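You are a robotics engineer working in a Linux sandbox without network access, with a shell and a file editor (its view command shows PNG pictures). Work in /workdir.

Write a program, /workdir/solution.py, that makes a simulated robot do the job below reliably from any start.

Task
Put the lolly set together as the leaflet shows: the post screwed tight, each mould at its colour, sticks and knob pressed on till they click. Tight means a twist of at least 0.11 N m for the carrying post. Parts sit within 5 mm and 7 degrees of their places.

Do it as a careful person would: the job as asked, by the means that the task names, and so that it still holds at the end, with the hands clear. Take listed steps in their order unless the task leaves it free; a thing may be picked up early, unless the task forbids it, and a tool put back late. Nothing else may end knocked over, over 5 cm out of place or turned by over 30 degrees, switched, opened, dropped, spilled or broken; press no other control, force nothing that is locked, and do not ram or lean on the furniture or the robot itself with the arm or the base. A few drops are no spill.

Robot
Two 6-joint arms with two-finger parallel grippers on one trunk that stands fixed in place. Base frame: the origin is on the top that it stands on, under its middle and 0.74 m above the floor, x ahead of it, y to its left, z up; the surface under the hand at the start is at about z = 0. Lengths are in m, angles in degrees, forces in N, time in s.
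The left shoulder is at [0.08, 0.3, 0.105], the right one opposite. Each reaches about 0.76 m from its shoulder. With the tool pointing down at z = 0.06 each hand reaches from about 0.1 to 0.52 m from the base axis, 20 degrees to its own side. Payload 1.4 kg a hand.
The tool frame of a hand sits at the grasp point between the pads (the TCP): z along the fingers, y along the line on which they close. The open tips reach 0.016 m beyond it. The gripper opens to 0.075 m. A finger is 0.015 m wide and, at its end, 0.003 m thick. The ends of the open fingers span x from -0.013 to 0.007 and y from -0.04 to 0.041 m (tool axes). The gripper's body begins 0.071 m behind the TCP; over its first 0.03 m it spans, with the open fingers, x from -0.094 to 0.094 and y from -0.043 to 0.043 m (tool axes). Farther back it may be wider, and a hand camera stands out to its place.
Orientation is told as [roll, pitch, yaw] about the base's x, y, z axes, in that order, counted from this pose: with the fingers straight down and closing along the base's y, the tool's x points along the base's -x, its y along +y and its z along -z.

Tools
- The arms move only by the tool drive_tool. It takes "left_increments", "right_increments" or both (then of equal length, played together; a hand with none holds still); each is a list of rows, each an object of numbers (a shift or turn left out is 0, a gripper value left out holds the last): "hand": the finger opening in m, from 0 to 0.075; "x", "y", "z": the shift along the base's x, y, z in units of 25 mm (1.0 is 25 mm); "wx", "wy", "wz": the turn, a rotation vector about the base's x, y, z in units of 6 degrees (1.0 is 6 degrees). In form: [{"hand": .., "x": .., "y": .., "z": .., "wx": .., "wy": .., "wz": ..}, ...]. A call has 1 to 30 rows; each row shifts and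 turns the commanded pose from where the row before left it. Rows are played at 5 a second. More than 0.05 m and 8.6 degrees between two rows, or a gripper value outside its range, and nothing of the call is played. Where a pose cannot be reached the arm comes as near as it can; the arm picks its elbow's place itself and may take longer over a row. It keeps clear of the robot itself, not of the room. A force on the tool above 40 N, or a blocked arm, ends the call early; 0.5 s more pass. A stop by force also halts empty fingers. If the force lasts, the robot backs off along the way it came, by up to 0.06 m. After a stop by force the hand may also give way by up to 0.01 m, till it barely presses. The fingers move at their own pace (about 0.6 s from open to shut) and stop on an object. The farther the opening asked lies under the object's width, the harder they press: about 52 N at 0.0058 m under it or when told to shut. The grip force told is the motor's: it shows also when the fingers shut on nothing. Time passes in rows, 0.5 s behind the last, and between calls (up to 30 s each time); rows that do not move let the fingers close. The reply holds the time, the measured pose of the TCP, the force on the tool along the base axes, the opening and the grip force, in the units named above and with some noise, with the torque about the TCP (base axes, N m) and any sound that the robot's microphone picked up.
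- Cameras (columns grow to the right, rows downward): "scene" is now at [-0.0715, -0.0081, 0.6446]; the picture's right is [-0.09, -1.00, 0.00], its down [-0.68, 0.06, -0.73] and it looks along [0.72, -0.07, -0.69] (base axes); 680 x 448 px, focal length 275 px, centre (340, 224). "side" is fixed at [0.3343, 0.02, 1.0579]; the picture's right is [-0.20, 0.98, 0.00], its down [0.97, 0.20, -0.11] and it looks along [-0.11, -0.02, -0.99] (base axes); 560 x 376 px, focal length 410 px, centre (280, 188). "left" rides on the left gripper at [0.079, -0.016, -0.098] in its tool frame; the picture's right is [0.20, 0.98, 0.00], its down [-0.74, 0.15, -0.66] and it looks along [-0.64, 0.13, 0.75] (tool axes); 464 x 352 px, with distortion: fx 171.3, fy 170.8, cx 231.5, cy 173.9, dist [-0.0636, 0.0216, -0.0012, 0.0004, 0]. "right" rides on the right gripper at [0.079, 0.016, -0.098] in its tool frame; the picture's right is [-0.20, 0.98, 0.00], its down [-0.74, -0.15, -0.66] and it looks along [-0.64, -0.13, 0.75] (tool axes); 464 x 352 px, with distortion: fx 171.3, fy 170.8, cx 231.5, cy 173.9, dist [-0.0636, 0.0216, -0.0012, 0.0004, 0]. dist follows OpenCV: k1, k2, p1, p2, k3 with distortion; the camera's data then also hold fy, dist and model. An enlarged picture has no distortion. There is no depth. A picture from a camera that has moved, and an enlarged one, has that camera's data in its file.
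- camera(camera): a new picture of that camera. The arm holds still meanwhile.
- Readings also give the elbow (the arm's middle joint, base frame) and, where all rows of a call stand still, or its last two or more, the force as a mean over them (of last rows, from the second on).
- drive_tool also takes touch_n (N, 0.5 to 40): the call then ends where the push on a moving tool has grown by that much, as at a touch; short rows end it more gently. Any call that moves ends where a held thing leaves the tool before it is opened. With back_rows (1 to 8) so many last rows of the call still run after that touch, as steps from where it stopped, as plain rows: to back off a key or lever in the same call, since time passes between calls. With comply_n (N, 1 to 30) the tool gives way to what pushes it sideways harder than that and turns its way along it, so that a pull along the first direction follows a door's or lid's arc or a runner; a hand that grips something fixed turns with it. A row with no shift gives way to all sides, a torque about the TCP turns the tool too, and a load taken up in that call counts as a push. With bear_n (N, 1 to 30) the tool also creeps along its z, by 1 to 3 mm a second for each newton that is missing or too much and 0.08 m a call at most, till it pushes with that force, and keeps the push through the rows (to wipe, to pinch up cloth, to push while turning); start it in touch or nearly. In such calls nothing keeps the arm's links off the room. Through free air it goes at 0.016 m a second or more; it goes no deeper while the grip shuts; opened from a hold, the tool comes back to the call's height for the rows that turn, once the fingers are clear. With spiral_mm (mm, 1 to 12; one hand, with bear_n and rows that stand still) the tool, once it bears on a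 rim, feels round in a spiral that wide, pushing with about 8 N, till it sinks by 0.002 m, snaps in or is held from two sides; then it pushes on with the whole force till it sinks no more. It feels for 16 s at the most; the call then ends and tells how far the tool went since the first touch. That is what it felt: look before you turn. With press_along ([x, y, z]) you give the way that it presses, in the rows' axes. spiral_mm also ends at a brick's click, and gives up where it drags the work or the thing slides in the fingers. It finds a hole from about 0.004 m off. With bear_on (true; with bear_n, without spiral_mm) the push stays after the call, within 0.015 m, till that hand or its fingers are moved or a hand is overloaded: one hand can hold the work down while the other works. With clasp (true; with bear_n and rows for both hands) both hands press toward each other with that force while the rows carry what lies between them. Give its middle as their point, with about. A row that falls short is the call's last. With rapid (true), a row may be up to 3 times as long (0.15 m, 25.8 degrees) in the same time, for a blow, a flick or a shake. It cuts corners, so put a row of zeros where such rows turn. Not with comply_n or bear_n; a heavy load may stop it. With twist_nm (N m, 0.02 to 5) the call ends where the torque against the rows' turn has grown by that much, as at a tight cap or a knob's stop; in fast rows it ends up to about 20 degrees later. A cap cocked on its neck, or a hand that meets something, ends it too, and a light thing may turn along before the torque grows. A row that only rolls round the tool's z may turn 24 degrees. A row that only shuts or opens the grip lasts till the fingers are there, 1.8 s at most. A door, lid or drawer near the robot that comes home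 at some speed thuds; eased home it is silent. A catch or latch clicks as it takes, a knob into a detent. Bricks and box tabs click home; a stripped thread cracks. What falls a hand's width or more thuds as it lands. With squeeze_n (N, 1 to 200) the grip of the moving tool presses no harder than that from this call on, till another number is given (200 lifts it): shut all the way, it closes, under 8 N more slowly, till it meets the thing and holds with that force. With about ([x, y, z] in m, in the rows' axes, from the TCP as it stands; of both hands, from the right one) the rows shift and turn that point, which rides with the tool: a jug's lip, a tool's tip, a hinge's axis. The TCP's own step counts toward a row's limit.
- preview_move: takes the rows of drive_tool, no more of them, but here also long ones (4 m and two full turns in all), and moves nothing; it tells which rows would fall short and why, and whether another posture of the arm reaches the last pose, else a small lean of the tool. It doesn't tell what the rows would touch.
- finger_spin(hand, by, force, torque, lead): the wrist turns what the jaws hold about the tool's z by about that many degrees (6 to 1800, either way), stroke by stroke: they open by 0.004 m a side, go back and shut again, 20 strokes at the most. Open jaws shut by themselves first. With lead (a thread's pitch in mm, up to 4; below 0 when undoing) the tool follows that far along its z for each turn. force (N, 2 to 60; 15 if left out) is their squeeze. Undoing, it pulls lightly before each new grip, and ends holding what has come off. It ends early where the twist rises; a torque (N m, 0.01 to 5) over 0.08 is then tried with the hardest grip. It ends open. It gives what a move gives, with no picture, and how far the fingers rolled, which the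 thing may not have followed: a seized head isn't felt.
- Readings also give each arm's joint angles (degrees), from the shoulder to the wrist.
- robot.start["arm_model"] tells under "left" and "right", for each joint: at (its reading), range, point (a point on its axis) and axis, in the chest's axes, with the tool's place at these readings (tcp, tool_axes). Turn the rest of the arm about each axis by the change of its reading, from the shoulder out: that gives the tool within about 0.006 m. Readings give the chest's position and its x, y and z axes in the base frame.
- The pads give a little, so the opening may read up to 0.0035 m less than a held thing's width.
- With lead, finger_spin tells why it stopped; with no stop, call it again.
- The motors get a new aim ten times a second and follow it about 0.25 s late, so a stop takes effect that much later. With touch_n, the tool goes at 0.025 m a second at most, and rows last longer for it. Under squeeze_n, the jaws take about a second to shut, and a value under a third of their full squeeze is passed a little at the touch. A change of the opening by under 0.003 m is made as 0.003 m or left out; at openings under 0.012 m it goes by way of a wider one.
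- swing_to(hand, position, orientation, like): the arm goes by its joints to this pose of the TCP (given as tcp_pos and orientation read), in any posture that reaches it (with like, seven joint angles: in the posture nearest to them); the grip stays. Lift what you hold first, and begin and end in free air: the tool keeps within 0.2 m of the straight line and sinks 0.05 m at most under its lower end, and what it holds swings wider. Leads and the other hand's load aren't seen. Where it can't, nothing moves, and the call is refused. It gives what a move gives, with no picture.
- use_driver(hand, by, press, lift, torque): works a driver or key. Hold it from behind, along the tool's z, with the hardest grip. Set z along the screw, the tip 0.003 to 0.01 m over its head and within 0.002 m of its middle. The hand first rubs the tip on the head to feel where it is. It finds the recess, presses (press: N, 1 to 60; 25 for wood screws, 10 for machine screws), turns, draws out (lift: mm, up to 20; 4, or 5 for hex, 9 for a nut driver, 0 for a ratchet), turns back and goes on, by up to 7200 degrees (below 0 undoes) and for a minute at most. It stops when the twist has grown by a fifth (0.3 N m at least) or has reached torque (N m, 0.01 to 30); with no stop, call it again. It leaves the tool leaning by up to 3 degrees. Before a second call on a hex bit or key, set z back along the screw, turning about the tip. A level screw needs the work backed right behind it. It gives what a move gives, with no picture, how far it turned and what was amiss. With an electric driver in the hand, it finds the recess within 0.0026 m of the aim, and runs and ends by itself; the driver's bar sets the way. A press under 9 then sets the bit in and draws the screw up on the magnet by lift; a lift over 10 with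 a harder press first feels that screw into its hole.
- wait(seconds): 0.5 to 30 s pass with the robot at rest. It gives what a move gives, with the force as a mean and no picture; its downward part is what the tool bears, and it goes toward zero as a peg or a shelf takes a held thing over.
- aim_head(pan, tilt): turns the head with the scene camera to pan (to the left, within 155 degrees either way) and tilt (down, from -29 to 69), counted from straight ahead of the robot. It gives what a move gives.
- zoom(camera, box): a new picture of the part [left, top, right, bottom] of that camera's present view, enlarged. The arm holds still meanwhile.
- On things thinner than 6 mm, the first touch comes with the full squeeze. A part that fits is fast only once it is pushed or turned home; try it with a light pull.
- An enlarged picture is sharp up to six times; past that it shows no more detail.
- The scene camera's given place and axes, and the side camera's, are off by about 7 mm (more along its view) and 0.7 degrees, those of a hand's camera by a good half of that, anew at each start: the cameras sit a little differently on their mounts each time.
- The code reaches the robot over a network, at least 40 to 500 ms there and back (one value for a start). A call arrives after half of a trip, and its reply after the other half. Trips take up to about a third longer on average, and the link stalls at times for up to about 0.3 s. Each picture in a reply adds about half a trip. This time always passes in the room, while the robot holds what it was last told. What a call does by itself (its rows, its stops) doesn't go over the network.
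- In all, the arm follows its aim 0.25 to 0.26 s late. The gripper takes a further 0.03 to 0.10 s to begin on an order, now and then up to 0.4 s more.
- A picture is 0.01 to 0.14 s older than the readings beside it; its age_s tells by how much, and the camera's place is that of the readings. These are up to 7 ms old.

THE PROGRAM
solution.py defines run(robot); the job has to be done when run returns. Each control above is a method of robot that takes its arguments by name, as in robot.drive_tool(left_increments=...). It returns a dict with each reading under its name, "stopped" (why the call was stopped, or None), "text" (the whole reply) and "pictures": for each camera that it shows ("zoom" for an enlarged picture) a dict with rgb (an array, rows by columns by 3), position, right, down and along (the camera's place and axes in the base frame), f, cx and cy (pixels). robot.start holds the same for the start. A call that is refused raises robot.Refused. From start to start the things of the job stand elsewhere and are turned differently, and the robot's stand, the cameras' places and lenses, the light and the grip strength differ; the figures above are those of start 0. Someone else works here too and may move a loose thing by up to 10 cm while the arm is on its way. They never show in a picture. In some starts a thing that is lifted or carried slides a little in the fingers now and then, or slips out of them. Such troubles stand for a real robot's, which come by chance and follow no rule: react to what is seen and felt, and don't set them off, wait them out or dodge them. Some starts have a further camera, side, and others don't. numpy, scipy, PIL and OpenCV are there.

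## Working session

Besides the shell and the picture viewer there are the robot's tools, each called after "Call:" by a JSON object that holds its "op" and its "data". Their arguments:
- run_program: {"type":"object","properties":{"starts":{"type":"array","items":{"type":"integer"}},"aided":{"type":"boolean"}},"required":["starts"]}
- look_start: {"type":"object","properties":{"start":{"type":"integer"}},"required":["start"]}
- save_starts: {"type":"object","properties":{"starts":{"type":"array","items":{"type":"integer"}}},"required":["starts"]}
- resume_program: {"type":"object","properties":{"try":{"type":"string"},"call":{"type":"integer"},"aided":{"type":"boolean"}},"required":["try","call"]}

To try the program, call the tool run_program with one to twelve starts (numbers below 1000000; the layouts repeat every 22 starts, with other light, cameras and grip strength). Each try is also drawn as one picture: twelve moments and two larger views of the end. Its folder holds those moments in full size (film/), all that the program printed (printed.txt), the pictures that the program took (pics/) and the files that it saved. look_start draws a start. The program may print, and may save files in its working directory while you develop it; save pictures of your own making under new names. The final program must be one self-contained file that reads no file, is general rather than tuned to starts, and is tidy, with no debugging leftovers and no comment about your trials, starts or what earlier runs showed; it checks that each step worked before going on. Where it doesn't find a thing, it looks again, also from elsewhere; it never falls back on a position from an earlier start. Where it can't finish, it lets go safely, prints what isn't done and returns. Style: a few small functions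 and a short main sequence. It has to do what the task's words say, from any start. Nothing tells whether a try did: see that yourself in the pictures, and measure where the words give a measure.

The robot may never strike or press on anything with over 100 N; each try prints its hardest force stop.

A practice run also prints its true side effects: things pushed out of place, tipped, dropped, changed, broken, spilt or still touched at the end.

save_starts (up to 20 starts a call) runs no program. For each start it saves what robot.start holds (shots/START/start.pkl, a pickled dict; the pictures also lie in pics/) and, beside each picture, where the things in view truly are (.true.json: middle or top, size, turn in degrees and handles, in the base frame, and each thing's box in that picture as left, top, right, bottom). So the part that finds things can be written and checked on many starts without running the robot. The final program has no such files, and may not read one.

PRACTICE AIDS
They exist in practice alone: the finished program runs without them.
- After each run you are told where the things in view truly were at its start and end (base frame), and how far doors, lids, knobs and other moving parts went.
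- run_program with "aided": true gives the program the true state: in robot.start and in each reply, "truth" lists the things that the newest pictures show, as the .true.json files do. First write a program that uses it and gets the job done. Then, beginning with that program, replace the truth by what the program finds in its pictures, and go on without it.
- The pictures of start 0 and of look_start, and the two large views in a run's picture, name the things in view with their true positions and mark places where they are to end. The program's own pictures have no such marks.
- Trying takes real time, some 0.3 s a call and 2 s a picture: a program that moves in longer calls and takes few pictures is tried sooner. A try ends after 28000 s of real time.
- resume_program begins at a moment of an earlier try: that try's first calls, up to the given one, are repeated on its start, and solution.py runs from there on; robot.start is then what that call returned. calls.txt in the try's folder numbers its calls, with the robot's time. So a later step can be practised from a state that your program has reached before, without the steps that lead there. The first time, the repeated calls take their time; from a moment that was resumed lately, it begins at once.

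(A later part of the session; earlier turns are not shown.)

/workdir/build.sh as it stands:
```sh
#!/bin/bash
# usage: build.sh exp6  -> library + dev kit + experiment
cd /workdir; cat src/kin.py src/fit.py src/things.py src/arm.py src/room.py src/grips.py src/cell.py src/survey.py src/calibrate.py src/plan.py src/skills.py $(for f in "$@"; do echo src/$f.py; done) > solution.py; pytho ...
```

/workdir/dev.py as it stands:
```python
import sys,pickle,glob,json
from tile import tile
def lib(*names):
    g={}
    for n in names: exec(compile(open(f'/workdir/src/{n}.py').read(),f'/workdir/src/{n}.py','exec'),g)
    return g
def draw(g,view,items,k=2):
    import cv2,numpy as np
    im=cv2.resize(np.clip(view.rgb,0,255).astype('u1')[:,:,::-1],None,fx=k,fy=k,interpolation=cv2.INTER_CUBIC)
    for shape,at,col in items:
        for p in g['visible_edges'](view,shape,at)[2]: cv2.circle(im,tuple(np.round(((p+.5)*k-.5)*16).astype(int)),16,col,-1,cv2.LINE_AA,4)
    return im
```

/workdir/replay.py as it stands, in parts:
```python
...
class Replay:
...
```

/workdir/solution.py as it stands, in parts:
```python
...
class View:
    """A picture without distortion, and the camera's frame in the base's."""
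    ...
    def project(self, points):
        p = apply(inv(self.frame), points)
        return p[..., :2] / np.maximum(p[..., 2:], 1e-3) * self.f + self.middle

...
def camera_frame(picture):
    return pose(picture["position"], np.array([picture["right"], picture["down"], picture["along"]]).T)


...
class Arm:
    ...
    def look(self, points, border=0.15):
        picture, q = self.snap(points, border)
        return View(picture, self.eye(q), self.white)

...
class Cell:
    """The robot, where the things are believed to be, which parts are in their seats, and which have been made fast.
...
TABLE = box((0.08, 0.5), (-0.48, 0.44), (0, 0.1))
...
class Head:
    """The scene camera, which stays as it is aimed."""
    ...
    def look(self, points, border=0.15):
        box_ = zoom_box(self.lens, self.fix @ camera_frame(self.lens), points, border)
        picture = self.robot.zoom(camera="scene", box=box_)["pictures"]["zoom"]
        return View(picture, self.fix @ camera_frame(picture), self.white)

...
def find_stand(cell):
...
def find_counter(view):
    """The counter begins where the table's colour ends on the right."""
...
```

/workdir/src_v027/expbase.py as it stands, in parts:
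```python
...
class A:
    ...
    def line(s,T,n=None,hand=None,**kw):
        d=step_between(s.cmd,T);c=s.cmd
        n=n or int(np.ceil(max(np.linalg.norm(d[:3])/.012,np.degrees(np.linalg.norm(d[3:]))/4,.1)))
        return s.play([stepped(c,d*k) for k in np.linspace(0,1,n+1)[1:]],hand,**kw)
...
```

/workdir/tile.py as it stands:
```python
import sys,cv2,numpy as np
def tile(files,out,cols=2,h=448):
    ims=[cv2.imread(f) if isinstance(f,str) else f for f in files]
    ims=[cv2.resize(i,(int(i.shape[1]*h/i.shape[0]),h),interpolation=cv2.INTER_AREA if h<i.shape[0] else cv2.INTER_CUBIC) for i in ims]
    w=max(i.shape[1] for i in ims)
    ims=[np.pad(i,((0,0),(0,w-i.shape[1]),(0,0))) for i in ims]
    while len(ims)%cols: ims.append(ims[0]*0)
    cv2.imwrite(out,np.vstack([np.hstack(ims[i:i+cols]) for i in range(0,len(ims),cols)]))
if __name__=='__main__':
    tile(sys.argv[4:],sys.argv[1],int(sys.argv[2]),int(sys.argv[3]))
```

```bash
cd /workdir; sed -n 40,130p runs/028_start69/log.txt | cut -c1-230
```

```text
 121.1 #76   route r 1 0.0s [65.  4. 93. 63. 32. -5.]
 126.4 #79   route r 1 0.0s [ 64. -20. 130.  20.  34. -53.]
 132.5 #82   route r 1 0.0s [ 40.  -5.  87.  56.  -6. -94.]
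 138.4 #85   route r 1 0.0s [ 58.  18.  69.  78.  14. -78.]
 143.4 #88   route r 1 0.0s [  10.  -25.  122.   36.  -41. -101.]
 149.9 #91   route r 1 0.0s [ 15.  -8. 103.  62. -40.  -3.]
 158.8 #94   route r 1 0.0s [ 33.  17.  75.  68. -28.   1.]
 164.1 #97   route r 1 0.0s [ 54.  -9. 113.  27.  21.  73.]
 171.6 #100   route r 1 0.0s [41.  8. 81. 76. -2. 93.]
 178.0 #103   route r 1 0.0s [57. 33. 49. 78. 24. 78.]
 183.6 #106   route r 1 0.0s [-12. -35. 100.  48.   0.   0.]
 189.5 #108 seated 0 fast 0 errors
 189.5 #108 > BEST_DETOUR  red stick [right tilt104 w12 cost11.1 right tilt99 w12 cost11.5 right tilt102 w12 cost13.0]
 189.5 #108 < best_detour [18.1628 (147.0 84.0 17.1 y120.0 t108.0) right tilt104 w12 cost11.5] 1.1s
 189.5 #108 GRIP 0 w12 from [-17.59  29.38  -0.47] tooltilt 26 skew 36
 189.5 #108 > TAKE  red stick right tilt104 w12 cost11.5
 196.8 #109   route r 2 0.2s [-34. -29. 136.  52. -13. -42.]
 205.3 #113 fit hand1 red stick pic 18 share 0.85 n 194/228 moved [0.4 0.2 0.7 | 1.7 0.2 1.5] vs truth [-3.0 -6.8 0.4 | 1.7 0.3 0.2]
 207.9 #114   slid r z86 [-2.5 2.7 -1.9 | 0.6 0.5 -0.1] F[ 0.6  0.6 -0.5] M[-0.12  0.02 -0.03] dq[-0.06  0.11 -0.32 -0.51  0.12 -0.22] w28.3 push 0
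 211.7 #115   slid r z46 [-0.3 1.2 0.0 | 0.1 0.1 0.2] F[-1.4  1.1 -0.7] M[-0.03 -0.01  0.02] dq[-0.19  0.08  0.   -0.24  0.01 -0.05] w28.3 push 0
 211.7 #116 fit hand1 red stick pic 19 share 0.78 n 153/195 moved [0.1 0.6 0.1 | -0.3 0.1 -0.0] vs truth [-3.0 -6.2 0.5 | 1.4 0.4 0.1]
 216.0 #118   closed w0.0
 216.0 #118 > LIFT_OUT  right:red stick
 218.4 #119   slid r z51 [-0.1 -0.6 -1.3 | -0.2 -0.1 0.3] F[ 0.8  0.3 -0.1] M[-0.01 -0.02 -0.02] dq[ 0.17  0.   -0.33  0.4   0.11  0.49] w0.0 push 0
 221.8 #120   slid r z86 [-1.9 1.2 -3.0 | 0.5 0.6 0.2] F[-0.1  0.1 -0.8] M[-0.01  0.02  0.06] dq[ 0.13 -0.35 -0.29 -0.23  0.17  0.28] w0.0 push 0
 224.5 #122 fit hand21 red stick pic 20 share 0.14 n 39/275 moved [-1.1 -0.7 -2.0 | 0.0 -0.8 0.1] vs truth [-32.1 -13.4 28.9 | -30.6 42.1 16.0]
 224.5 #122 > LAY_ASIDE  right:red stick
 224.5 #122   route r 3 0.1s [71. 10. 96. 46. -3.  2.]
 238.2 #126 > SINK right:red stick (180.0 80.0 22.0 y-107.5 t150.0) 0
 241.0 #127   slid r z115 [0.3 1.0 4.1 | 0.5 -0.0 -0.1] F[-0.3 -0.9  0.3] M[0.01 0.   0.03] dq[ 0.05  0.25  0.47 -0.23  0.11 -0.13] w0.0 push 0
 243.3 #128   slid r z112 [0.1 0.8 1.3 | 0.2 0.0 -0.1] F[0.2 0.5 0.1] M[-0.05  0.01 -0.01] dq[ 0.01  0.01  0.22 -0.04  0.05 -0.09] w0.0 push 0
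 245.9 #129   slid r z107 [0.2 1.4 2.5 | 0.4 0.0 0.1] F[0.3 0.7 0.8] M[-0.04 -0.02  0.04] dq[ 0.04  0.08  0.35 -0.05  0.2   0.03] w0.0 push 0
 248.5 #130   slid r z102 [0.8 1.4 3.1 | 0.5 0.2 -0.1] F[-1.3 -2.5 -0.4] M[ 0.06 -0.03  0.  ] dq[ 0.19  0.06  0.5  -0.16  0.33 -0.1 ] w0.0 push 0
 250.8 #131   slid r z98 [0.7 1.2 2.9 | 0.5 0.1 -0.2] F[ 0.1 -0.3  0. ] M[ 0.01 -0.02  0.02] dq[ 0.15  0.11  0.4  -0.11  0.21 -0.14] w0.0 push 0
 253.5 #132   slid r z94 [1.1 -0.0 1.0 | 0.1 0.1 -0.0] F[-0.2  0.7  0.1] M[ 0.   -0.04 -0.04] dq[ 0.25  0.02  0.17 -0.11  0.26  0.12] w0.0 push 0
 256.3 #133   slid r z88 [0.5 0.9 1.8 | 0.3 0.1 -0.1] F[0.4 0.4 0.9] M[0.   0.01 0.  ] dq[ 0.1   0.09  0.22 -0.01  0.14 -0.1 ] w0.0 push 0
 258.9 #134   slid r z83 [0.7 1.8 2.2 | 0.4 0.0 -0.1] F[0.8 0.7 0.7] M[0.04 0.   0.02] dq[ 0.07  0.    0.38  0.02  0.12 -0.12] w0.0 push 0
 261.4 #135   slid r z78 [0.0 0.7 1.0 | 0.2 0.1 -0.0] F[-0.3 -2.  -0.6] M[ 0.05 -0.02 -0.01] dq[ 0.05  0.06  0.09  0.04  0.17 -0.06] w0.0 push 0
 264.3 #136   slid r z72 [0.9 1.5 2.9 | 0.4 0.1 0.0] F[-0.1 -0.4  1.1] M[-0.02  0.04 -0.02] dq[ 0.18  0.08  0.45 -0.14  0.32  0.06] w0.0 push 0
 266.9 #137   slid r z68 [1.0 1.8 2.5 | 0.5 0.2 -0.2] F[-1.  -0.8 -0.4] M[ 0.01 -0.01  0.02] dq[ 0.19  0.02  0.42 -0.03  0.28 -0.19] w0.0 push 0
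 269.5 #138   slid r z64 [1.5 1.5 3.8 | 0.4 0.1 -0.1] F[1.4 3.  1.3] M[-0.03  0.   -0.01] dq[ 0.25  0.12  0.61 -0.34  0.31  0.04] w0.0 push 0
 271.9 #139   slid r z60 [1.5 1.9 3.4 | 0.4 0.0 -0.0] F[0.1 0.1 0.4] M[-0.01 -0.01  0.  ] dq[ 0.2   0.    0.67 -0.29  0.23  0.08] w0.0 push 0
 274.2 #140   slid r z57 [1.0 1.8 2.4 | 0.4 0.0 -0.2] F[-0.1 -0.3 -0.2] M[ 0.03 -0.04  0.02] dq[ 0.11  0.02  0.41 -0.03  0.09 -0.17] w0.0 push 0
 276.8 #141   slid r z52 [1.0 2.0 3.8 | 0.5 0.1 -0.1] F[0.4 0.  0.3] M[-0.02  0.04 -0.03] dq[ 0.15  0.08  0.67 -0.35  0.26 -0.05] w0.0 push 0
 279.2 #142   slid r z49 [1.3 2.1 3.1 | 0.5 -0.0 -0.0] F[ 0.  -0.6  0. ] M[ 0.01 -0.02 -0.01] dq[ 0.16  0.07  0.49 -0.08  0.21  0.05] w0.0 push 0
 281.6 #143   slid r z45 [1.2 2.0 3.4 | 0.4 0.1 0.0] F[0.4 0.4 1.2] M[0.   0.01 0.02] dq[ 0.2   0.05  0.61 -0.28  0.33  0.08] w0.0 push 0
 283.9 #144   slid r z41 [1.7 1.9 2.6 | 0.3 -0.0 -0.1] F[ 0.   1.4 -0.3] M[-0.02  0.   -0.06] dq[ 0.18 -0.08  0.63 -0.28  0.13  0.06] w0.0 push 0
 286.5 #145   slid r z37 [1.2 1.5 2.4 | 0.3 0.1 0.1] F[-0.2 -0.3 -0.5] M[ 0.06  0.   -0.01] dq[ 0.19  0.02  0.46 -0.2   0.28  0.16] w0.0 push 0
 289.1 #146   slid r z32 [0.7 2.2 4.4 | 0.4 0.0 0.1] F[0.5 0.2 0.3] M[0.   0.02 0.05] dq[ 0.08  0.17  0.73 -0.51  0.23  0.07] w0.0 push 0
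 291.4 #147   slid r z30 [0.8 2.3 3.3 | 0.4 0.1 0.0] F[ 0.6 -0.2  0.5] M[-0.01  0.03  0.01] dq[ 0.11  0.05  0.61 -0.26  0.29  0.  ] w0.0 push 0
 293.8 #148   slid r z26 [0.8 1.5 3.3 | 0.3 0.1 -0.1] F[ 0.  -0.1 -0.4] M[-0.02  0.   -0.02] dq[ 0.11  0.15  0.52 -0.38  0.14 -0.09] w0.0 push 0
 296.2 #149   slid r z22 [0.8 2.5 3.8 | 0.4 0.1 0.0] F[ 0.1 -0.1  0.6] M[-0.03  0.    0.01] dq[ 0.11  0.08  0.7  -0.39  0.29  0.01] w0.0 push 0
 298.3 #150   slid r z22 [0.7 2.1 2.9 | 0.2 0.1 -0.0] F[-0.3  0.1  0.2] M[ 0.03 -0.01  0.03] dq[ 0.08 -0.06  0.73 -0.48  0.18 -0.03] w0.0 push 0
 305.8 #152   slid r z122 [-0.4 -0.8 -5.2 | -0.7 0.6 0.0] F[-0.5 -1.2 -1.1] M[ 0.02 -0.02 -0.02] dq[ 0.13 -0.65 -0.13 -0.13  0.35 -0.01] w33.0 push 0
 305.8 #152 > GET_BEARINGS 
 305.8 #152 > FREE_HAND  left:None
 305.8 #152 > FREE_HAND  right:None
 311.9 #154   slid r z192 [-0.2 -0.4 0.5 | -0.2 0.2 0.0] F[ 0.  -2.2 -0.9] M[ 0.01 -0.03  0.02] dq[ 0.04 -0.12  0.34 -0.42  0.12  0.03] w33.0 push 0
 311.9 #154   route r 1 0.0s [-12. -35. 100.  48.   0.   0.]
 317.7 #156 fit hand1 stand pic 21 share 1.00 n 516/516 moved [0.0 0.0 -0.0 | 0.0 -0.0 -0.0] vs truth [3.7 -9.1 -0.0 | 0.0 -0.0 -0.7]
 317.7 #157 fit still=True yellow mould pic 22 share 0.62 n 103/166 moved [1.1 0.8 0.1 | -0.1 0.1 -0.9] vs truth [10.5 -8.1 -0.1 | -0.2 0.2 -2.4]
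 317.7 #157 fit still=True purple mould pic 23 share 0.64 n 107/166 moved [0.8 0.7 0.1 | -0.1 0.1 -0.7] vs truth [10.4 -6.7 -0.1 | -0.1 0.2 -2.1]
 317.7 #157 fit still=True blue mould pic 24 share 0.57 n 94/165 moved [1.2 0.8 0.1 | -0.0 0.1 -0.6] vs truth [8.6 -7.9 0.0 | -0.2 0.0 -1.7]
 317.7 #157 fit still=True green mould pic 25 share 0.58 n 97/167 moved [1.0 0.9 0.1 | -0.0 0.1 -0.8] vs truth [9.6 -6.5 0.0 | -0.2 0.1 -1.9]
 317.7 #158 fit locate 1.6s red stick pic 26 share 0.96 n 173/180 moved [1.4 0.7 -0.1 | 0.1 0.1 -3.7] vs truth [-2.7 -7.5 -0.3 | -0.8 0.1 -1.9]
 317.7 #158 seated 0 fast 0 errors
 317.7 #158 > BEST_DETOUR  red stick [right tilt111 w12 cost11.5 right tilt105 w12 cost11.8 right tilt111 w12 cost12.2]
 317.7 #158 < best_detour [18.2388 (176.0 153.0 17.1 y-30.0 t108.0) right tilt111 w12 cost11.5] 1.1s
 317.7 #158 GRIP 1 w12 from [ 4.37 29.14 -1.38] tooltilt 12 skew 21
 317.7 #158 > TAKE  red stick right tilt111 w12 cost11.5
 330.4 #159   route r 1 0.0s [-22.   9. 108.  76.   5. -24.]
 343.6 #164   REPLY drive_tool stopped in row 3 (right hand): the force on the tool passed its limit at 43 N (the readings are from after the stop); the commanded pose is now the measured one {}
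 343.6 #164 TROUBLE in take the right arm was held up: stopped in row 3 (right hand): the force on the tool passed its limit at 43 N (the readings are from after the stop); the commanded pose is now the measured one
 343.6 #164 > GET_BEARINGS 
 343.6 #164 > FREE_HAND  left:None
 343.6 #164 > FREE_HAND  right:None
 347.7 #166   slid r z122 [0.5 -0.5 -5.7 | 0.5 0.4 0.0] F[-0.7  0.  -2. ] M[-0.02  0.01  0.01] dq[ 0.19 -0.72 -0.61  0.79  0.24  0.24] w28.0 push 0
 347.7 #166   route r 1 0.0s [-12. -35. 100.  48.   0.   0.]
 351.9 #168 fit hand1 stand pic 27 share 1.00 n 516/516 moved [0.0 -0.0 -0.0 | 0.0 0.0 0.0] vs truth [3.7 -9.1 -0.0 | 0.0 0.0 -0.7]
 351.9 #169 fit still=True yellow mould pic 28 share 0.63 n 104/166 moved [1.1 0.8 0.1 | -0.1 0.1 -0.9] vs truth [10.5 -8.1 -0.1 | -0.2 0.2 -2.4]
 351.9 #169 fit still=True purple mould pic 29 share 0.64 n 106/166 moved [0.8 0.7 0.1 | -0.1 0.1 -0.7] vs truth [10.4 -6.6 -0.1 | -0.1 0.2 -2.1]
 351.9 #169 fit still=True blue mould pic 30 share 0.57 n 94/165 moved [1.2 0.8 0.1 | -0.1 0.1 -0.6] vs truth [8.6 -7.9 0.0 | -0.2 0.0 -1.7]
 351.9 #169 fit still=True green mould pic 31 share 0.59 n 98/167 moved [1.0 0.9 0.1 | 0.0 0.1 -0.9] vs truth [9.5 -6.5 0.0 | -0.2 0.1 -1.9]
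 351.9 #169 seated 0 fast 0 errors
 351.9 #169 > BEST_DETOUR  red stick [right tilt111 w12 cost11.5 right tilt105 w12 cost11.8 right tilt111 w12 cost12.2]
 351.9 #169 < best_detour [18.2388 (176.0 153.0 17.1 y-30.0 t108.0) right tilt111 w12 cost11.5] 1.4s
 351.9 #169 GRIP 2 w12 from [ 4.37 29.14 -1.38] tooltilt 12 skew 21
 351.9 #169 > TAKE  red stick right tilt111 w12 cost11.5
 351.9 #169   route r 1 0.0s [-22.   9. 108.  76.   5. -24.]
 376.9 #174   REPLY drive_tool stopped in row 2 (right hand): the force on the tool passed its limit at 47 N (the readings are from after the stop); the commanded pose is now the measured one {}
 376.9 #174 TROUBLE in take the right arm was held up: stopped in row 2 (right hand): the force on the tool passed its limit at 47 N (the readings are from after the stop); the commanded pose is now the measured one
```

```bash
cd /workdir; ls runs/028_start69 | head -30; python tile.py /tmp/a.jpg 3 352 runs/028_start69/d018* runs/028_start69/d019* runs/028_start69/d020* runs/028_start69/d026*; sed -n 156,175p runs/028_start69/calls.txt | cut -c1-400
```

```text
calls.txt
d001_locate_1.5s_stand.jpg
d002_locate_1.3s_low_rack.jpg
d003_locate_1.0s_tall_rack.jpg
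d004_locate_1.1s_post.jpg
d005_locate_3.3s_knob.jpg
d006_locate_1.1s_yellow_mould.jpg
d007_locate_1.0s_orange_mould.jpg
d008_locate_1.2s_red_mould.jpg
d009_locate_1.7s_yellow_stick.jpg
d010_locate_1.6s_orange_stick.jpg
d011_locate_1.6s_red_stick.jpg
d012_locate_1.4s_purple_mould.jpg
d013_locate_1.5s_blue_mould.jpg
d014_locate_2.1s_green_mould.jpg
d015_locate_3.6s_purple_stick.jpg
d016_locate_3.9s_blue_stick.jpg
d017_locate_3.3s_green_stick.jpg
d018_hand1_red_stick.jpg
d019_hand1_red_stick.jpg
d020_hand21_red_stick.jpg
d021_hand1_stand.jpg
d022_still=True_yellow_mould.jpg
d023_still=True_purple_mould.jpg
d024_still=True_blue_mould.jpg
d025_still=True_green_mould.jpg
d026_locate_1.6s_red_stick.jpg
d027_hand1_stand.jpg
d028_still=True_yellow_mould.jpg
d029_still=True_purple_mould.jpg
156 317.7 s zoom
157 317.9 s zoom
158 318.6 s zoom
159 330.4 s drive_tool
160 334.2 s drive_tool
161 336.9 s drive_tool
162 339.7 s drive_tool
163 342.5 s drive_tool
164 343.6 s drive_tool
165 344.7 s drive_tool
166 347.7 s drive_tool
167 351.9 s drive_tool
168 351.9 s zoom
169 352.1 s zoom
170 367.6 s drive_tool
171 370.4 s drive_tool
172 373.1 s drive_tool
173 375.9 s drive_tool
174 376.9 s drive_tool
175 378.0 s drive_tool
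```

View /tmp/a.jpg

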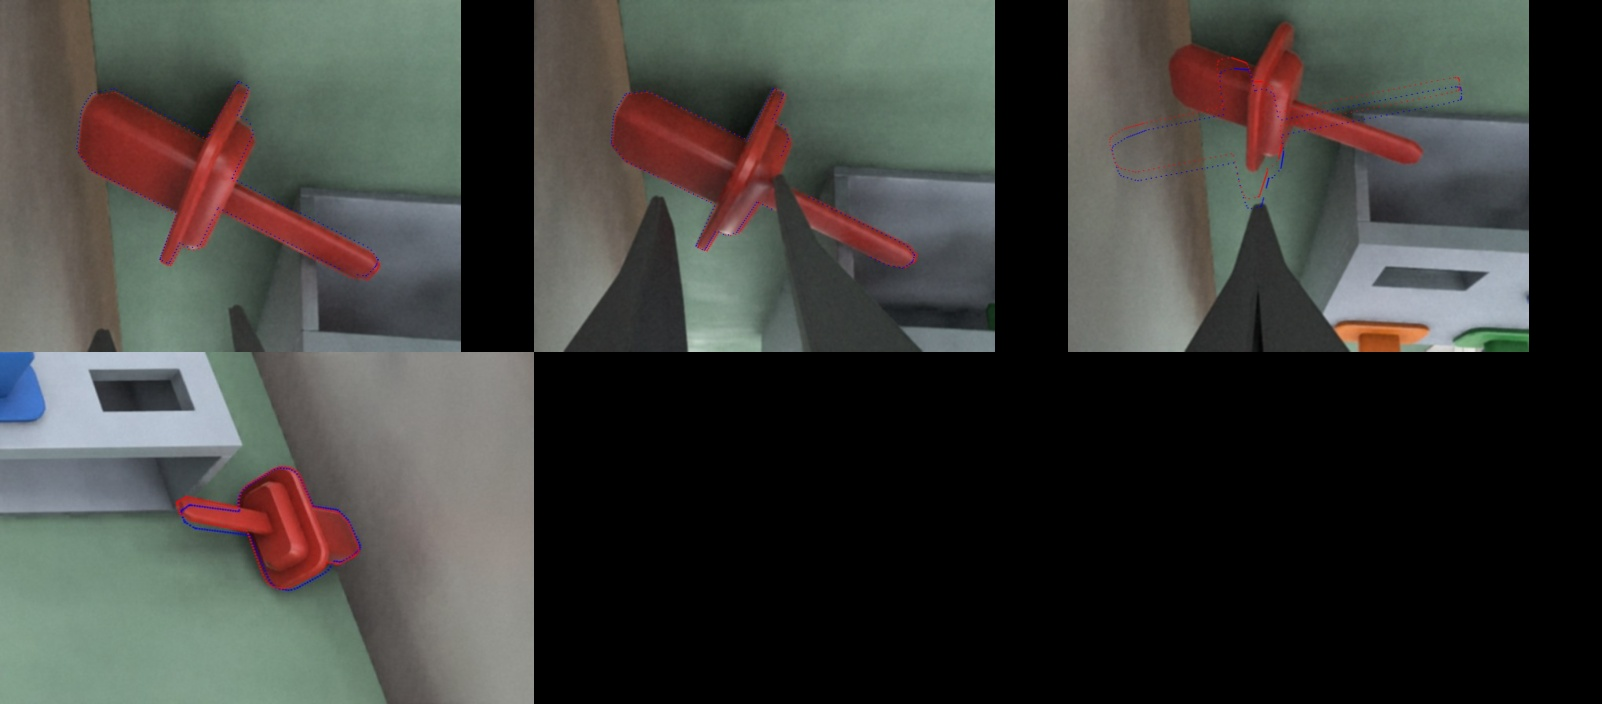

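```bash
cd /workdir; ls runs/028_start69/film runs/028_start69/*.png runs/028_start69/*.json 2>/dev/null | head -30; cat runs/028_start69/printed.txt | cut -c1-200; sed -n 1,20p runs/028_start69/log.txt | cut -c1-200; cat src/fit.py | head -120
```

```text
runs/028_start69/film.png

runs/028_start69/film:
00_0s.png
01_19s.png
02_48s.png
03_83s.png
04_113s.png
05_147s.png
06_189s.png
07_241s.png
08_306s.png
09_461s.png
10_571s.png
11_713s.png
trouble 1 the right arm was held up: stopped in row 3 (right hand): the force on the tool passed its limit at 43 N (the readings are from after the stop); the commanded pose is now the measured one
trouble 2 the right arm was held up: stopped in row 2 (right hand): the force on the tool passed its limit at 47 N (the readings are from after the stop); the commanded pose is now the measured one
trouble 3 the right arm was held up: stopped in row 3 (right hand): the force on the tool passed its limit at 47 N (the readings are from after the stop); the commanded pose is now the measured one
trouble 5 the right arm was held up: stopped in row 4 (right hand): the force on the tool passed its limit at 43 N (the readings are from after the stop); the commanded pose is now the measured one
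trouble 6 the right arm was held up: stopped in row 3 (right hand): the force on the tool passed its limit at 42 N (the readings are from after the stop); the commanded pose is now the measured one
trouble 7 the right arm was held up: stopped in row 3 (right hand): the force on the tool passed its limit at 44 N (the readings are from after the stop); the commanded pose is now the measured one
Not done: post, knob, yellow mould, orange mould, red mould, yellow stick, orange stick, red stick, purple mould, blue mould, green mould, purple stick, blue stick, green stick
   2.0 #1   slid l z201 [-0.3 -0.3 -1.5 | -0.2 0.8 -0.2] F[3.  0.7 1.9] M[ 0.01  0.03 -0.01] dq[-0.07 -0.61  0.45 -0.65 -0.28 -0.15] w75.0 push 0
   8.3 #4   slid r z205 [0.9 -0.8 -1.3 | 0.2 0.6 -0.1] F[3.7 0.4 2. ] M[ 0.01  0.06 -0.02] dq[ 0.26 -0.68  0.51 -0.44  0.23  0.05] w75.0 push 0
  13.7 #9 > GET_BEARINGS 
  13.7 #9 > FREE_HAND  left:None
  13.7 #9 > FREE_HAND  right:None
  13.7 #11 fit locate 1.5s stand pic 1 share 1.00 n 516/516 moved [0.8 -0.0 -1.2 | -0.1 0.0 -0.0] vs truth [3.6 -9.0 2.5 | -0.1 -0.3 -0.7]
  13.7 #14 fit locate 1.3s low rack pic 2 share 0.97 n 230/237 moved [-0.0 -0.2 -0.1 | -0.1 0.1 -0.0] vs truth 
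  13.7 #15 fit locate 1.0s tall rack pic 3 share 0.94 n 266/283 moved [0.5 -0.1 -0.1 | 0.1 0.1 -0.1] vs truth [-0.7 -8.9 -0.1 | 0.0 -0.0 -1.2]
  13.7 #16 fit locate 1.1s post pic 4 share 0.93 n 119/128 moved [0.5 -0.2 0.0 | -0.0 0.0 1.7] vs truth [-1.4 -10.2 -0.1 | 0.0 0.0 -5.6]
  13.7 #17 fit locate 3.3s knob pic 5 share 0.99 n 85/86 moved [-0.5 -0.4 0.0 | -0.0 0.0 0.9] vs truth [-0.2 -9.8 0.5 | 0.0 -0.0 -1.3]
  13.7 #18 fit locate 1.1s yellow mould pic 6 share 1.00 n 164/164 moved [-1.3 -1.0 -0.0 | -0.0 0.0 2.4] vs truth [9.4 -8.9 -0.2 | -0.1 0.1 -1.5]
  13.7 #19 fit locate 1.0s orange mould pic 7 share 0.96 n 158/165 moved [-1.3 -0.8 -0.1 | -0.0 -0.0 1.0] vs truth [6.6 -8.2 -0.0 | -0.0 -0.0 -1.0]
  13.7 #20 fit locate 1.2s red mould pic 8 share 0.96 n 159/165 moved [-1.0 -0.8 -0.1 | -0.1 -0.0 4.4] vs truth [8.4 -8.9 -0.1 | -0.2 0.0 -1.4]
  13.7 #21 fit locate 1.7s yellow stick pic 9 share 0.86 n 84/98 moved [0.3 -0.3 -0.0 | 0.1 0.1 -1.8] vs truth [0.7 -7.2 -0.6 | 0.1 0.0 0.2]
  13.7 #22 fit locate 1.6s orange stick pic 10 share 0.99 n 107/108 moved [-0.3 0.1 -0.0 | 0.1 0.1 -2.9] vs truth [-1.8 -9.5 -0.7 | 0.1 0.1 0.9]
  13.7 #23 fit locate 1.6s red stick pic 11 share 1.00 n 186/186 moved [-0.0 0.4 -0.1 | 0.0 0.1 -0.2] vs truth [-3.5 -7.0 -0.3 | 0.1 0.1 -1.4]
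  13.7 #24 fit locate 1.4s purple mould pic 12 share 0.99 n 163/164 moved [-1.0 -0.9 -0.0 | 0.0 0.1 1.2] vs truth [9.6 -7.3 -0.1 | -0.0 0.1 -1.4]
  13.7 #25 fit locate 1.5s blue mould pic 13 share 0.99 n 162/164 moved [-1.4 -1.1 -0.0 | -0.1 -0.0 2.9] vs truth [7.3 -8.7 -0.0 | -0.1 -0.0 -1.0]
  13.7 #26 fit locate 2.1s green mould pic 14 share 0.89 n 147/166 moved [-1.0 -1.0 -0.0 | -0.1 -0.1 1.9] vs truth [8.6 -7.4 -0.1 | -0.2 -0.0 -1.0]
  13.7 #27 fit locate 3.6s purple stick pic 15 share 0.99 n 109/110 moved [0.1 -0.2 -0.0 | 0.1 0.1 -0.9] vs truth [0.8 -9.1 -0.5 | 0.1 0.1 -0.3]

# ---------------------------------------------------------------- shapes and how they are fitted to pictures


def box(x, y, z):
    return np.array([(a, b, c) for a in x for b in y for c in z], float)


def ring(radius, z, sides=24):
    a = 2 * np.pi * np.arange(sides) / sides
    return np.c_[radius * np.cos(a), radius * np.sin(a), np.full(sides, z)]


def oblong(length, width, z, corner=0.0, at=(0, 0)):
    """Outline, counter-clockwise, of a level rectangle with rounded corners."""
    points = []
    for k, (sx, sy) in enumerate([(1, 1), (-1, 1), (-1, -1), (1, -1)]):
        for a in np.linspace(0, np.pi / 2, 5 if corner else 1) + k * np.pi / 2:
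            points.append((at[0] + sx * (length / 2 - corner) + corner * np.cos(a),
                           at[1] + sy * (width / 2 - corner) + corner * np.sin(a), z))
    return np.array(points)


def along(a, b, spacing):
    n = max(1, int(round(np.linalg.norm(b - a) / spacing)))
    return a + (b - a) * ((np.arange(n) + 0.5) / n)[:, None]


def dotted(triangle, spacing):
    n = int(np.linalg.norm(triangle - np.roll(triangle, 1, 0), axis=1).max() / spacing) + 1
    i, j = np.triu_indices(n + 1)
    return np.c_[i, j - i, n - j] / n @ triangle


def thinned(points, spacing):
    return points[np.unique(np.round(points / spacing), axis=0, return_index=True)[1]]


class Shape:
    """A thing as convex pieces (mm), with the outlines of its bright top faces (holes run clockwise)."""

    def __init__(self, pieces, faces=(), spacing=3.0, silhouette=True):
        self.pieces = [np.vstack(p) / 1000 for p in pieces]
        self.planes, edges, skin = [], [], []
        for corners in self.pieces:
            hull = ConvexHull(corners)
            skin += [dotted(corners[triangle], spacing / 1500) for triangle in hull.simplices]
            self.planes.append(np.unique(hull.equations.round(7), axis=0))
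            for i, neighbours in enumerate(hull.neighbors):
                for k, j in enumerate(neighbours):
                    n, m = hull.equations[i, :3], hull.equations[j, :3]
                    if j > i and n @ m < 0.99999:
                        a, b = corners[np.delete(hull.simplices[i], k)]
                        edges += [(p, unit(b - a), n, m, n + m) for p in along(a, b, spacing / 1000)]
        self.skin = thinned(np.vstack(skin), max(spacing, 3) / 1000)
        edges = edges if silhouette else []
        self.drawn = np.zeros(len(edges), bool)
        for outline in faces:
            for a, b in zip(outline / 1000, np.roll(outline, -1, 0) / 1000):
                t = unit(b - a)
                edges += [(p, t, UP, -UP, np.cross(t, UP)) for p in along(a, b, spacing / 1000)]
        self.drawn = np.r_[self.drawn, np.ones(len(edges) - len(self.drawn), bool)]
        if edges:
            self.points, self.tangents, self.first, self.second, self.outward = map(np.array, zip(*edges))
        self.corners, self.tree = np.vstack(self.pieces), cKDTree(self.skin)
        self.low, self.high = self.corners.min(0), self.corners.max(0)
        self.centre = (self.low + self.high) / 2
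        self.radius = np.linalg.norm(self.corners - self.centre, axis=1).max()

    def gap(self, points, most):
        """How near points in the shape's own frame come to its skin, up to the most that matters."""
        near = points[((points > self.low - most) & (points < self.high + most)).all(1)]
        return min(most, self.tree.query(near, distance_upper_bound=most)[0].min()) if len(near) else most

    def distance(self, points):
        """How far points in the shape's own frame lie outside it, at the least."""
        return np.min([(points @ p[:, :3].T + p[:, 3]).max(1) for p in self.planes], axis=0)

    def hides(self, eye, points, grow):
        """Which points the shape, grown by so much, hides from the eye (all in its own frame)."""
        hidden = np.zeros(len(points), bool)
        for p in self.planes:
            start = p[:, :3] @ eye + p[:, 3] - grow
            rate = (points - eye) @ p[:, :3].T
            t = -start / np.where(np.abs(rate) < 1e-12, 1e-12, rate)
            enter = np.where(rate < 0, t, 0).max(1)
            hidden |= enter < np.where(rate >= 0, t, 1).min(1)
        return hidden


class View:
    """A picture without distortion, and the camera's frame in the base's."""

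    def __init__(self, picture, frame, white=1.0):
        self.rgb = cv2.GaussianBlur((picture["rgb"] / white).astype(np.float32), (0, 0), 0.8)
        self.f, self.middle = picture["f"], np.array([picture["cx"], picture["cy"]]) - 0.5
        self.size = np.array(self.rgb.shape[1::-1])
        self.frame = frame
        self.blockers = []
        self.maps = {}

    def project(self, points):
        p = apply(inv(self.frame), points)
        return p[..., :2] / np.maximum(p[..., 2:], 1e-3) * self.f + self.middle

    def rays(self, pixels):
        p = (np.asarray(pixels, float) - self.middle) / self.f
        return np.concatenate([p, np.ones_like(p[..., :1])], -1) @ self.frame[:3, :3].T

    def on_level(self, pixels, z):
        rays, eye = self.rays(pixels), self.frame[:3, 3]
        return eye + rays * (z - eye[2]) / np.minimum(rays[..., 2:], -1e-3)

    def likeness(self, colour):
        if colour not in self.maps:
            self.maps[colour] = likeness(self.rgb, colour).astype(np.float32)
        return self.maps[colour]


def sample(image, pixels):
```

```bash
cd /workdir; python tile.py /tmp/a.jpg 2 480 runs/028_start69/film/08* runs/028_start69/film/09* runs/028_start69/film/10* runs/028_start69/film/11*; grep -n "errors" runs/028_start69/log.txt | head -2; ls runs/028_start69/ | grep -v "^d0\|^v0"
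```

```text
51: 189.5 #108 seated 0 fast 0 errors
105: 317.7 #158 seated 0 fast 0 errors
calls.txt
film
film.png
log.txt
pics
printed.txt
solution.py
```

View /tmp/a.jpg

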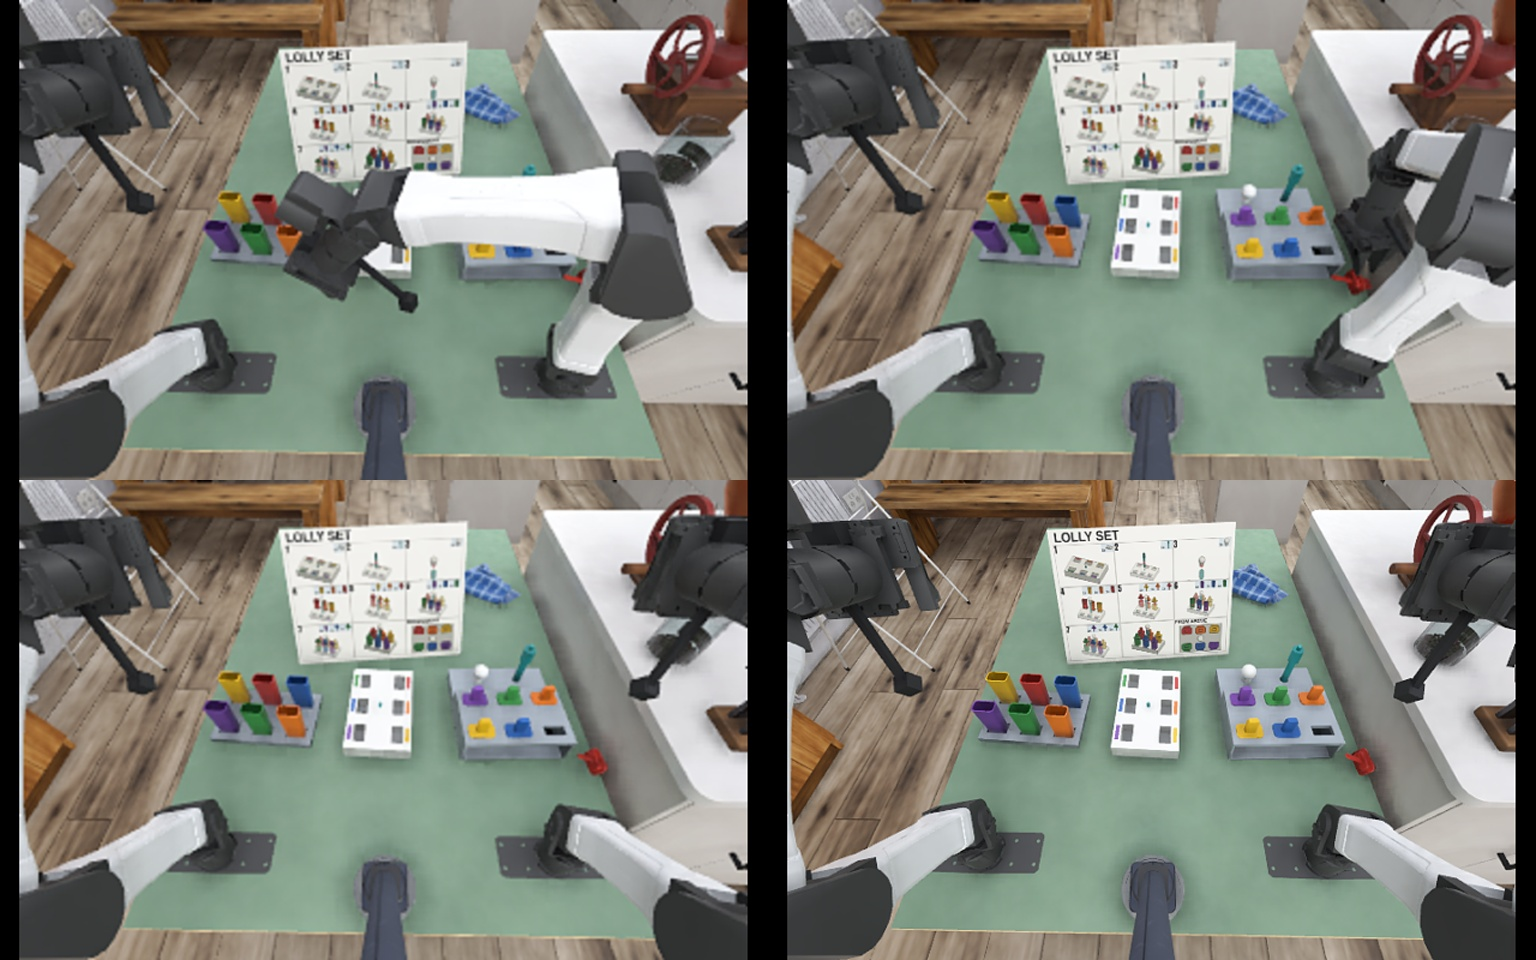

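```bash
cd /workdir; cat replay.py | head -50; ls runs/028_start69/pics | head; cat t3.py | head -30; cat fl.py
```

```text
"""Offline survey on the scene zooms that a run recorded at its start."""
from dev import *
import numpy as np,cv2,time,sys,json,glob,os,pickle,re
from lay import truth,load
def recorded(run):
    fs=sorted(glob.glob(f'runs/{run}/pics/*_*.json'),key=lambda f:int(os.path.basename(f).split('_')[0]));lens=None;Z=[]
    for f in fs:
        if f.endswith('true.json'): continue
        n=int(os.path.basename(f).split('_')[0]);j=json.load(open(f))
        if n==0: continue
        j['rgb']=cv2.imread(f[:-5]+'.png')[:,:,::-1]
        if f.endswith('_scene.json'): lens=j;continue
        if lens is None or np.abs(np.array(j['position'])-lens['position']).max()>1e-3: break
        Z.append(j)
    return lens,Z
class Replay:
    Refused=KeyError
    def __init__(s,run):
        s.lens,s.Z=recorded(run);s.st=int(run.split('start')[1]);s.start=load(s.st%22);s.n=0
        s.Z.sort(key=lambda z:z['f'])
    def aim_head(s,**k): pass
    def camera(s,camera): return {'pictures':{'scene':s.lens}}
    def zoom(s,camera,box):
        s.n+=1;L=s.lens;k=680/(box[2]-box[0]);f=L['f']*k;cx=(L['cx']-box[0])*k;cy=(L['cy']-box[1])*k
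        out=None
        for z in [L]+s.Z:
            if out is not None and z['f']>f*1.6 and f<1.5*L['f']: continue
            a=f/z['f'];M=np.array([[a,0,cx-.5-a*(z['cx']-.5)],[0,a,cy-.5-a*(z['cy']-.5)]])
            src=z['rgb'].astype('f4')
            if a<.8: src=cv2.GaussianBlur(src,(0,0),.35/a)
            im=cv2.warpAffine(src,M,(680,448),flags=cv2.INTER_CUBIC,borderMode=cv2.BORDER_REPLICATE)
            m=cv2.warpAffine(np.ones(src.shape[:2],'f4'),M,(680,448))>.999
            if out is None: out=im;continue
            if m.sum()<200: continue
            if m.mean()>.93: out=np.where(m[...,None],im,out*im[m].mean()/out[m].mean());continue
            m=cv2.GaussianBlur(cv2.erode(m.astype('f4'),np.ones((9,9))),(0,0),2)[...,None]
            im*=(out*m).sum()/max((im*m).sum(),1);out=out*(1-m)+im*m
        return {'pictures':{'zoom':dict(L,rgb=np.clip(out,0,255).astype('u1'),f=f,cx=cx,cy=cy)}}
def run_truth(run):
    return None
RUNS=sorted(os.path.basename(r) for r in glob.glob('runs/02[05]_start*'))
000_left.json
000_left.png
000_right.json
000_right.png
000_scene.json
000_scene.png
000_side.json
000_side.png
010_scene.json
010_scene.png
from mock import *
np.set_printoptions(precision=0,suppress=True,linewidth=200)
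s=3;cell=Cell(types.SimpleNamespace(start=load(s)));cell.things=things_of(s);arm=cell.arms[1]
name='red stick';at=cell.things[name];kind=kind_of(name);room=cell.room(arm,name);print(P(at),at[2,3],P(cell.things['tall rack']))
R=[]
for gi,grip in enumerate(kind.grips):
  for hold in grip.tools:
    for turn_ in range(-24,25,12):
      for lean in (0,-28,-18,18,28):
        tool=stepped(at@hold@shift(z=.008),np.r_[0,0,0,np.radians(UP*turn_+at[:3,0]*lean)])@shift(z=-.008)
        qs=[arm.solve(raised(tool,h),0) for h in (0,.02,.04)]
        if any(q is None for q in qs): continue
        hand=both_openings('right',round(grip.width,4))
        gap=min(room.clearance(q,hand,.012) for q in qs)
        if gap<.002: continue
        own=kind.shape.distance(apply(inv(at)@tool,hand_points('left',grip.width+PLAY))).min()
        er=min(elbow_room(q,hand[::3]) for q in qs)
        R.append((min(gap,own+.002,er+.004),'w%.0f'%(grip.width*1000),'from',hold[:3,3]*1000,'turn',turn_,'lean',lean,'gap %.1f own %.1f elbow %.0f margin %.0f y %.2f tilt %.0f'%(gap*1000,own*1000,er*1000,min(map(margin,qs)),tool[2,1],tilt_of(tool@DOWN))))
for r in sorted(R,key=lambda r:-r[0])[:22]: print(*r[1:])
print(len(R))
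from mock import *
s=int(sys.argv[1]);cell=Cell(types.SimpleNamespace(start=load(s)));cell.things=things_of(s)
name=next(n for n,t in cell.things.items() if 'stick' in n and tilt_of(t)>30)
print([ '%.0f'%(np.linalg.norm(g.tools[0][:2,3])*1000) for g in KINDS['stick'].grips if g.cost==9])
t=time.time()
for o in options(cell,name,cell.things[name],cell.things):
    tool=cell.things[name]@o.hold;q=o.arm.solve(tool);print(o.arm.side,'w%.0f'%(o.grip.width*1000),'cost %.1f'%o.cost,'tilt %.0f'%tilt_of(tool@DOWN),q.round(),'gap %.1f'%(1000*cell.room(o.arm,name).clearance(q,both_openings(o.arm.side,round(o.grip.width,4)),.03)))
print(time.time()-t)
```

```bash
cd /workdir; ./build.sh main; cat dev.py | head -20; cat > t4.py <<'E'
from replay import *
import solution as S
from solution import *
np.set_printoptions(precision=3,suppress=True)
for run in sys.argv[1:]:
    R=Replay(run);cell=Cell(R);cell.head=Head(R)
    find_stand(cell);wide=cell.head.look(TABLE,0);c=find_counter(wide);print(run,'counter y',c[1,3])
    v=View(R.lens,cell.head.fix@camera_frame(R.lens))
    im=cv2.resize(np.ascontiguousarray(R.lens['rgb'][:,:,::-1]),None,fx=2,fy=2,interpolation=cv2.INTER_CUBIC)
    for (y,z,col) in [(0,0,(0,0,255)),(-.012,.18,(255,0,0)),(-.012,.16,(0,255,0))]:
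        p=v.project(np.array([[.05,c[1,3]+y,z],[.62,c[1,3]+y,z]]))*2+.5
        cv2.line(im,tuple(p[0].round().astype(int)),tuple(p[1].round().astype(int)),col,1,cv2.LINE_AA)
    cv2.imwrite('/tmp/c_%s.jpg'%run,im[:,800:])
E
python t4.py 028_start69 028_start47 028_start91 028_start77; python tile.py /tmp/a.jpg 4 700 /tmp/c_028_start{69,47,91,77}.jpg
```

```text
import sys,pickle,glob,json
from tile import tile
def lib(*names):
    g={}
    for n in names: exec(compile(open(f'/workdir/src/{n}.py').read(),f'/workdir/src/{n}.py','exec'),g)
    return g
def draw(g,view,items,k=2):
    import cv2,numpy as np
    im=cv2.resize(np.clip(view.rgb,0,255).astype('u1')[:,:,::-1],None,fx=k,fy=k,interpolation=cv2.INTER_CUBIC)
    for shape,at,col in items:
        for p in g['visible_edges'](view,shape,at)[2]: cv2.circle(im,tuple(np.round(((p+.5)*k-.5)*16).astype(int)),16,col,-1,cv2.LINE_AA,4)
    return im
028_start69 counter y -0.45200000000000073
028_start47 counter y -0.4420000000000007
028_start91 counter y -0.45000000000000073
028_start77 counter y -0.49200000000000077
```

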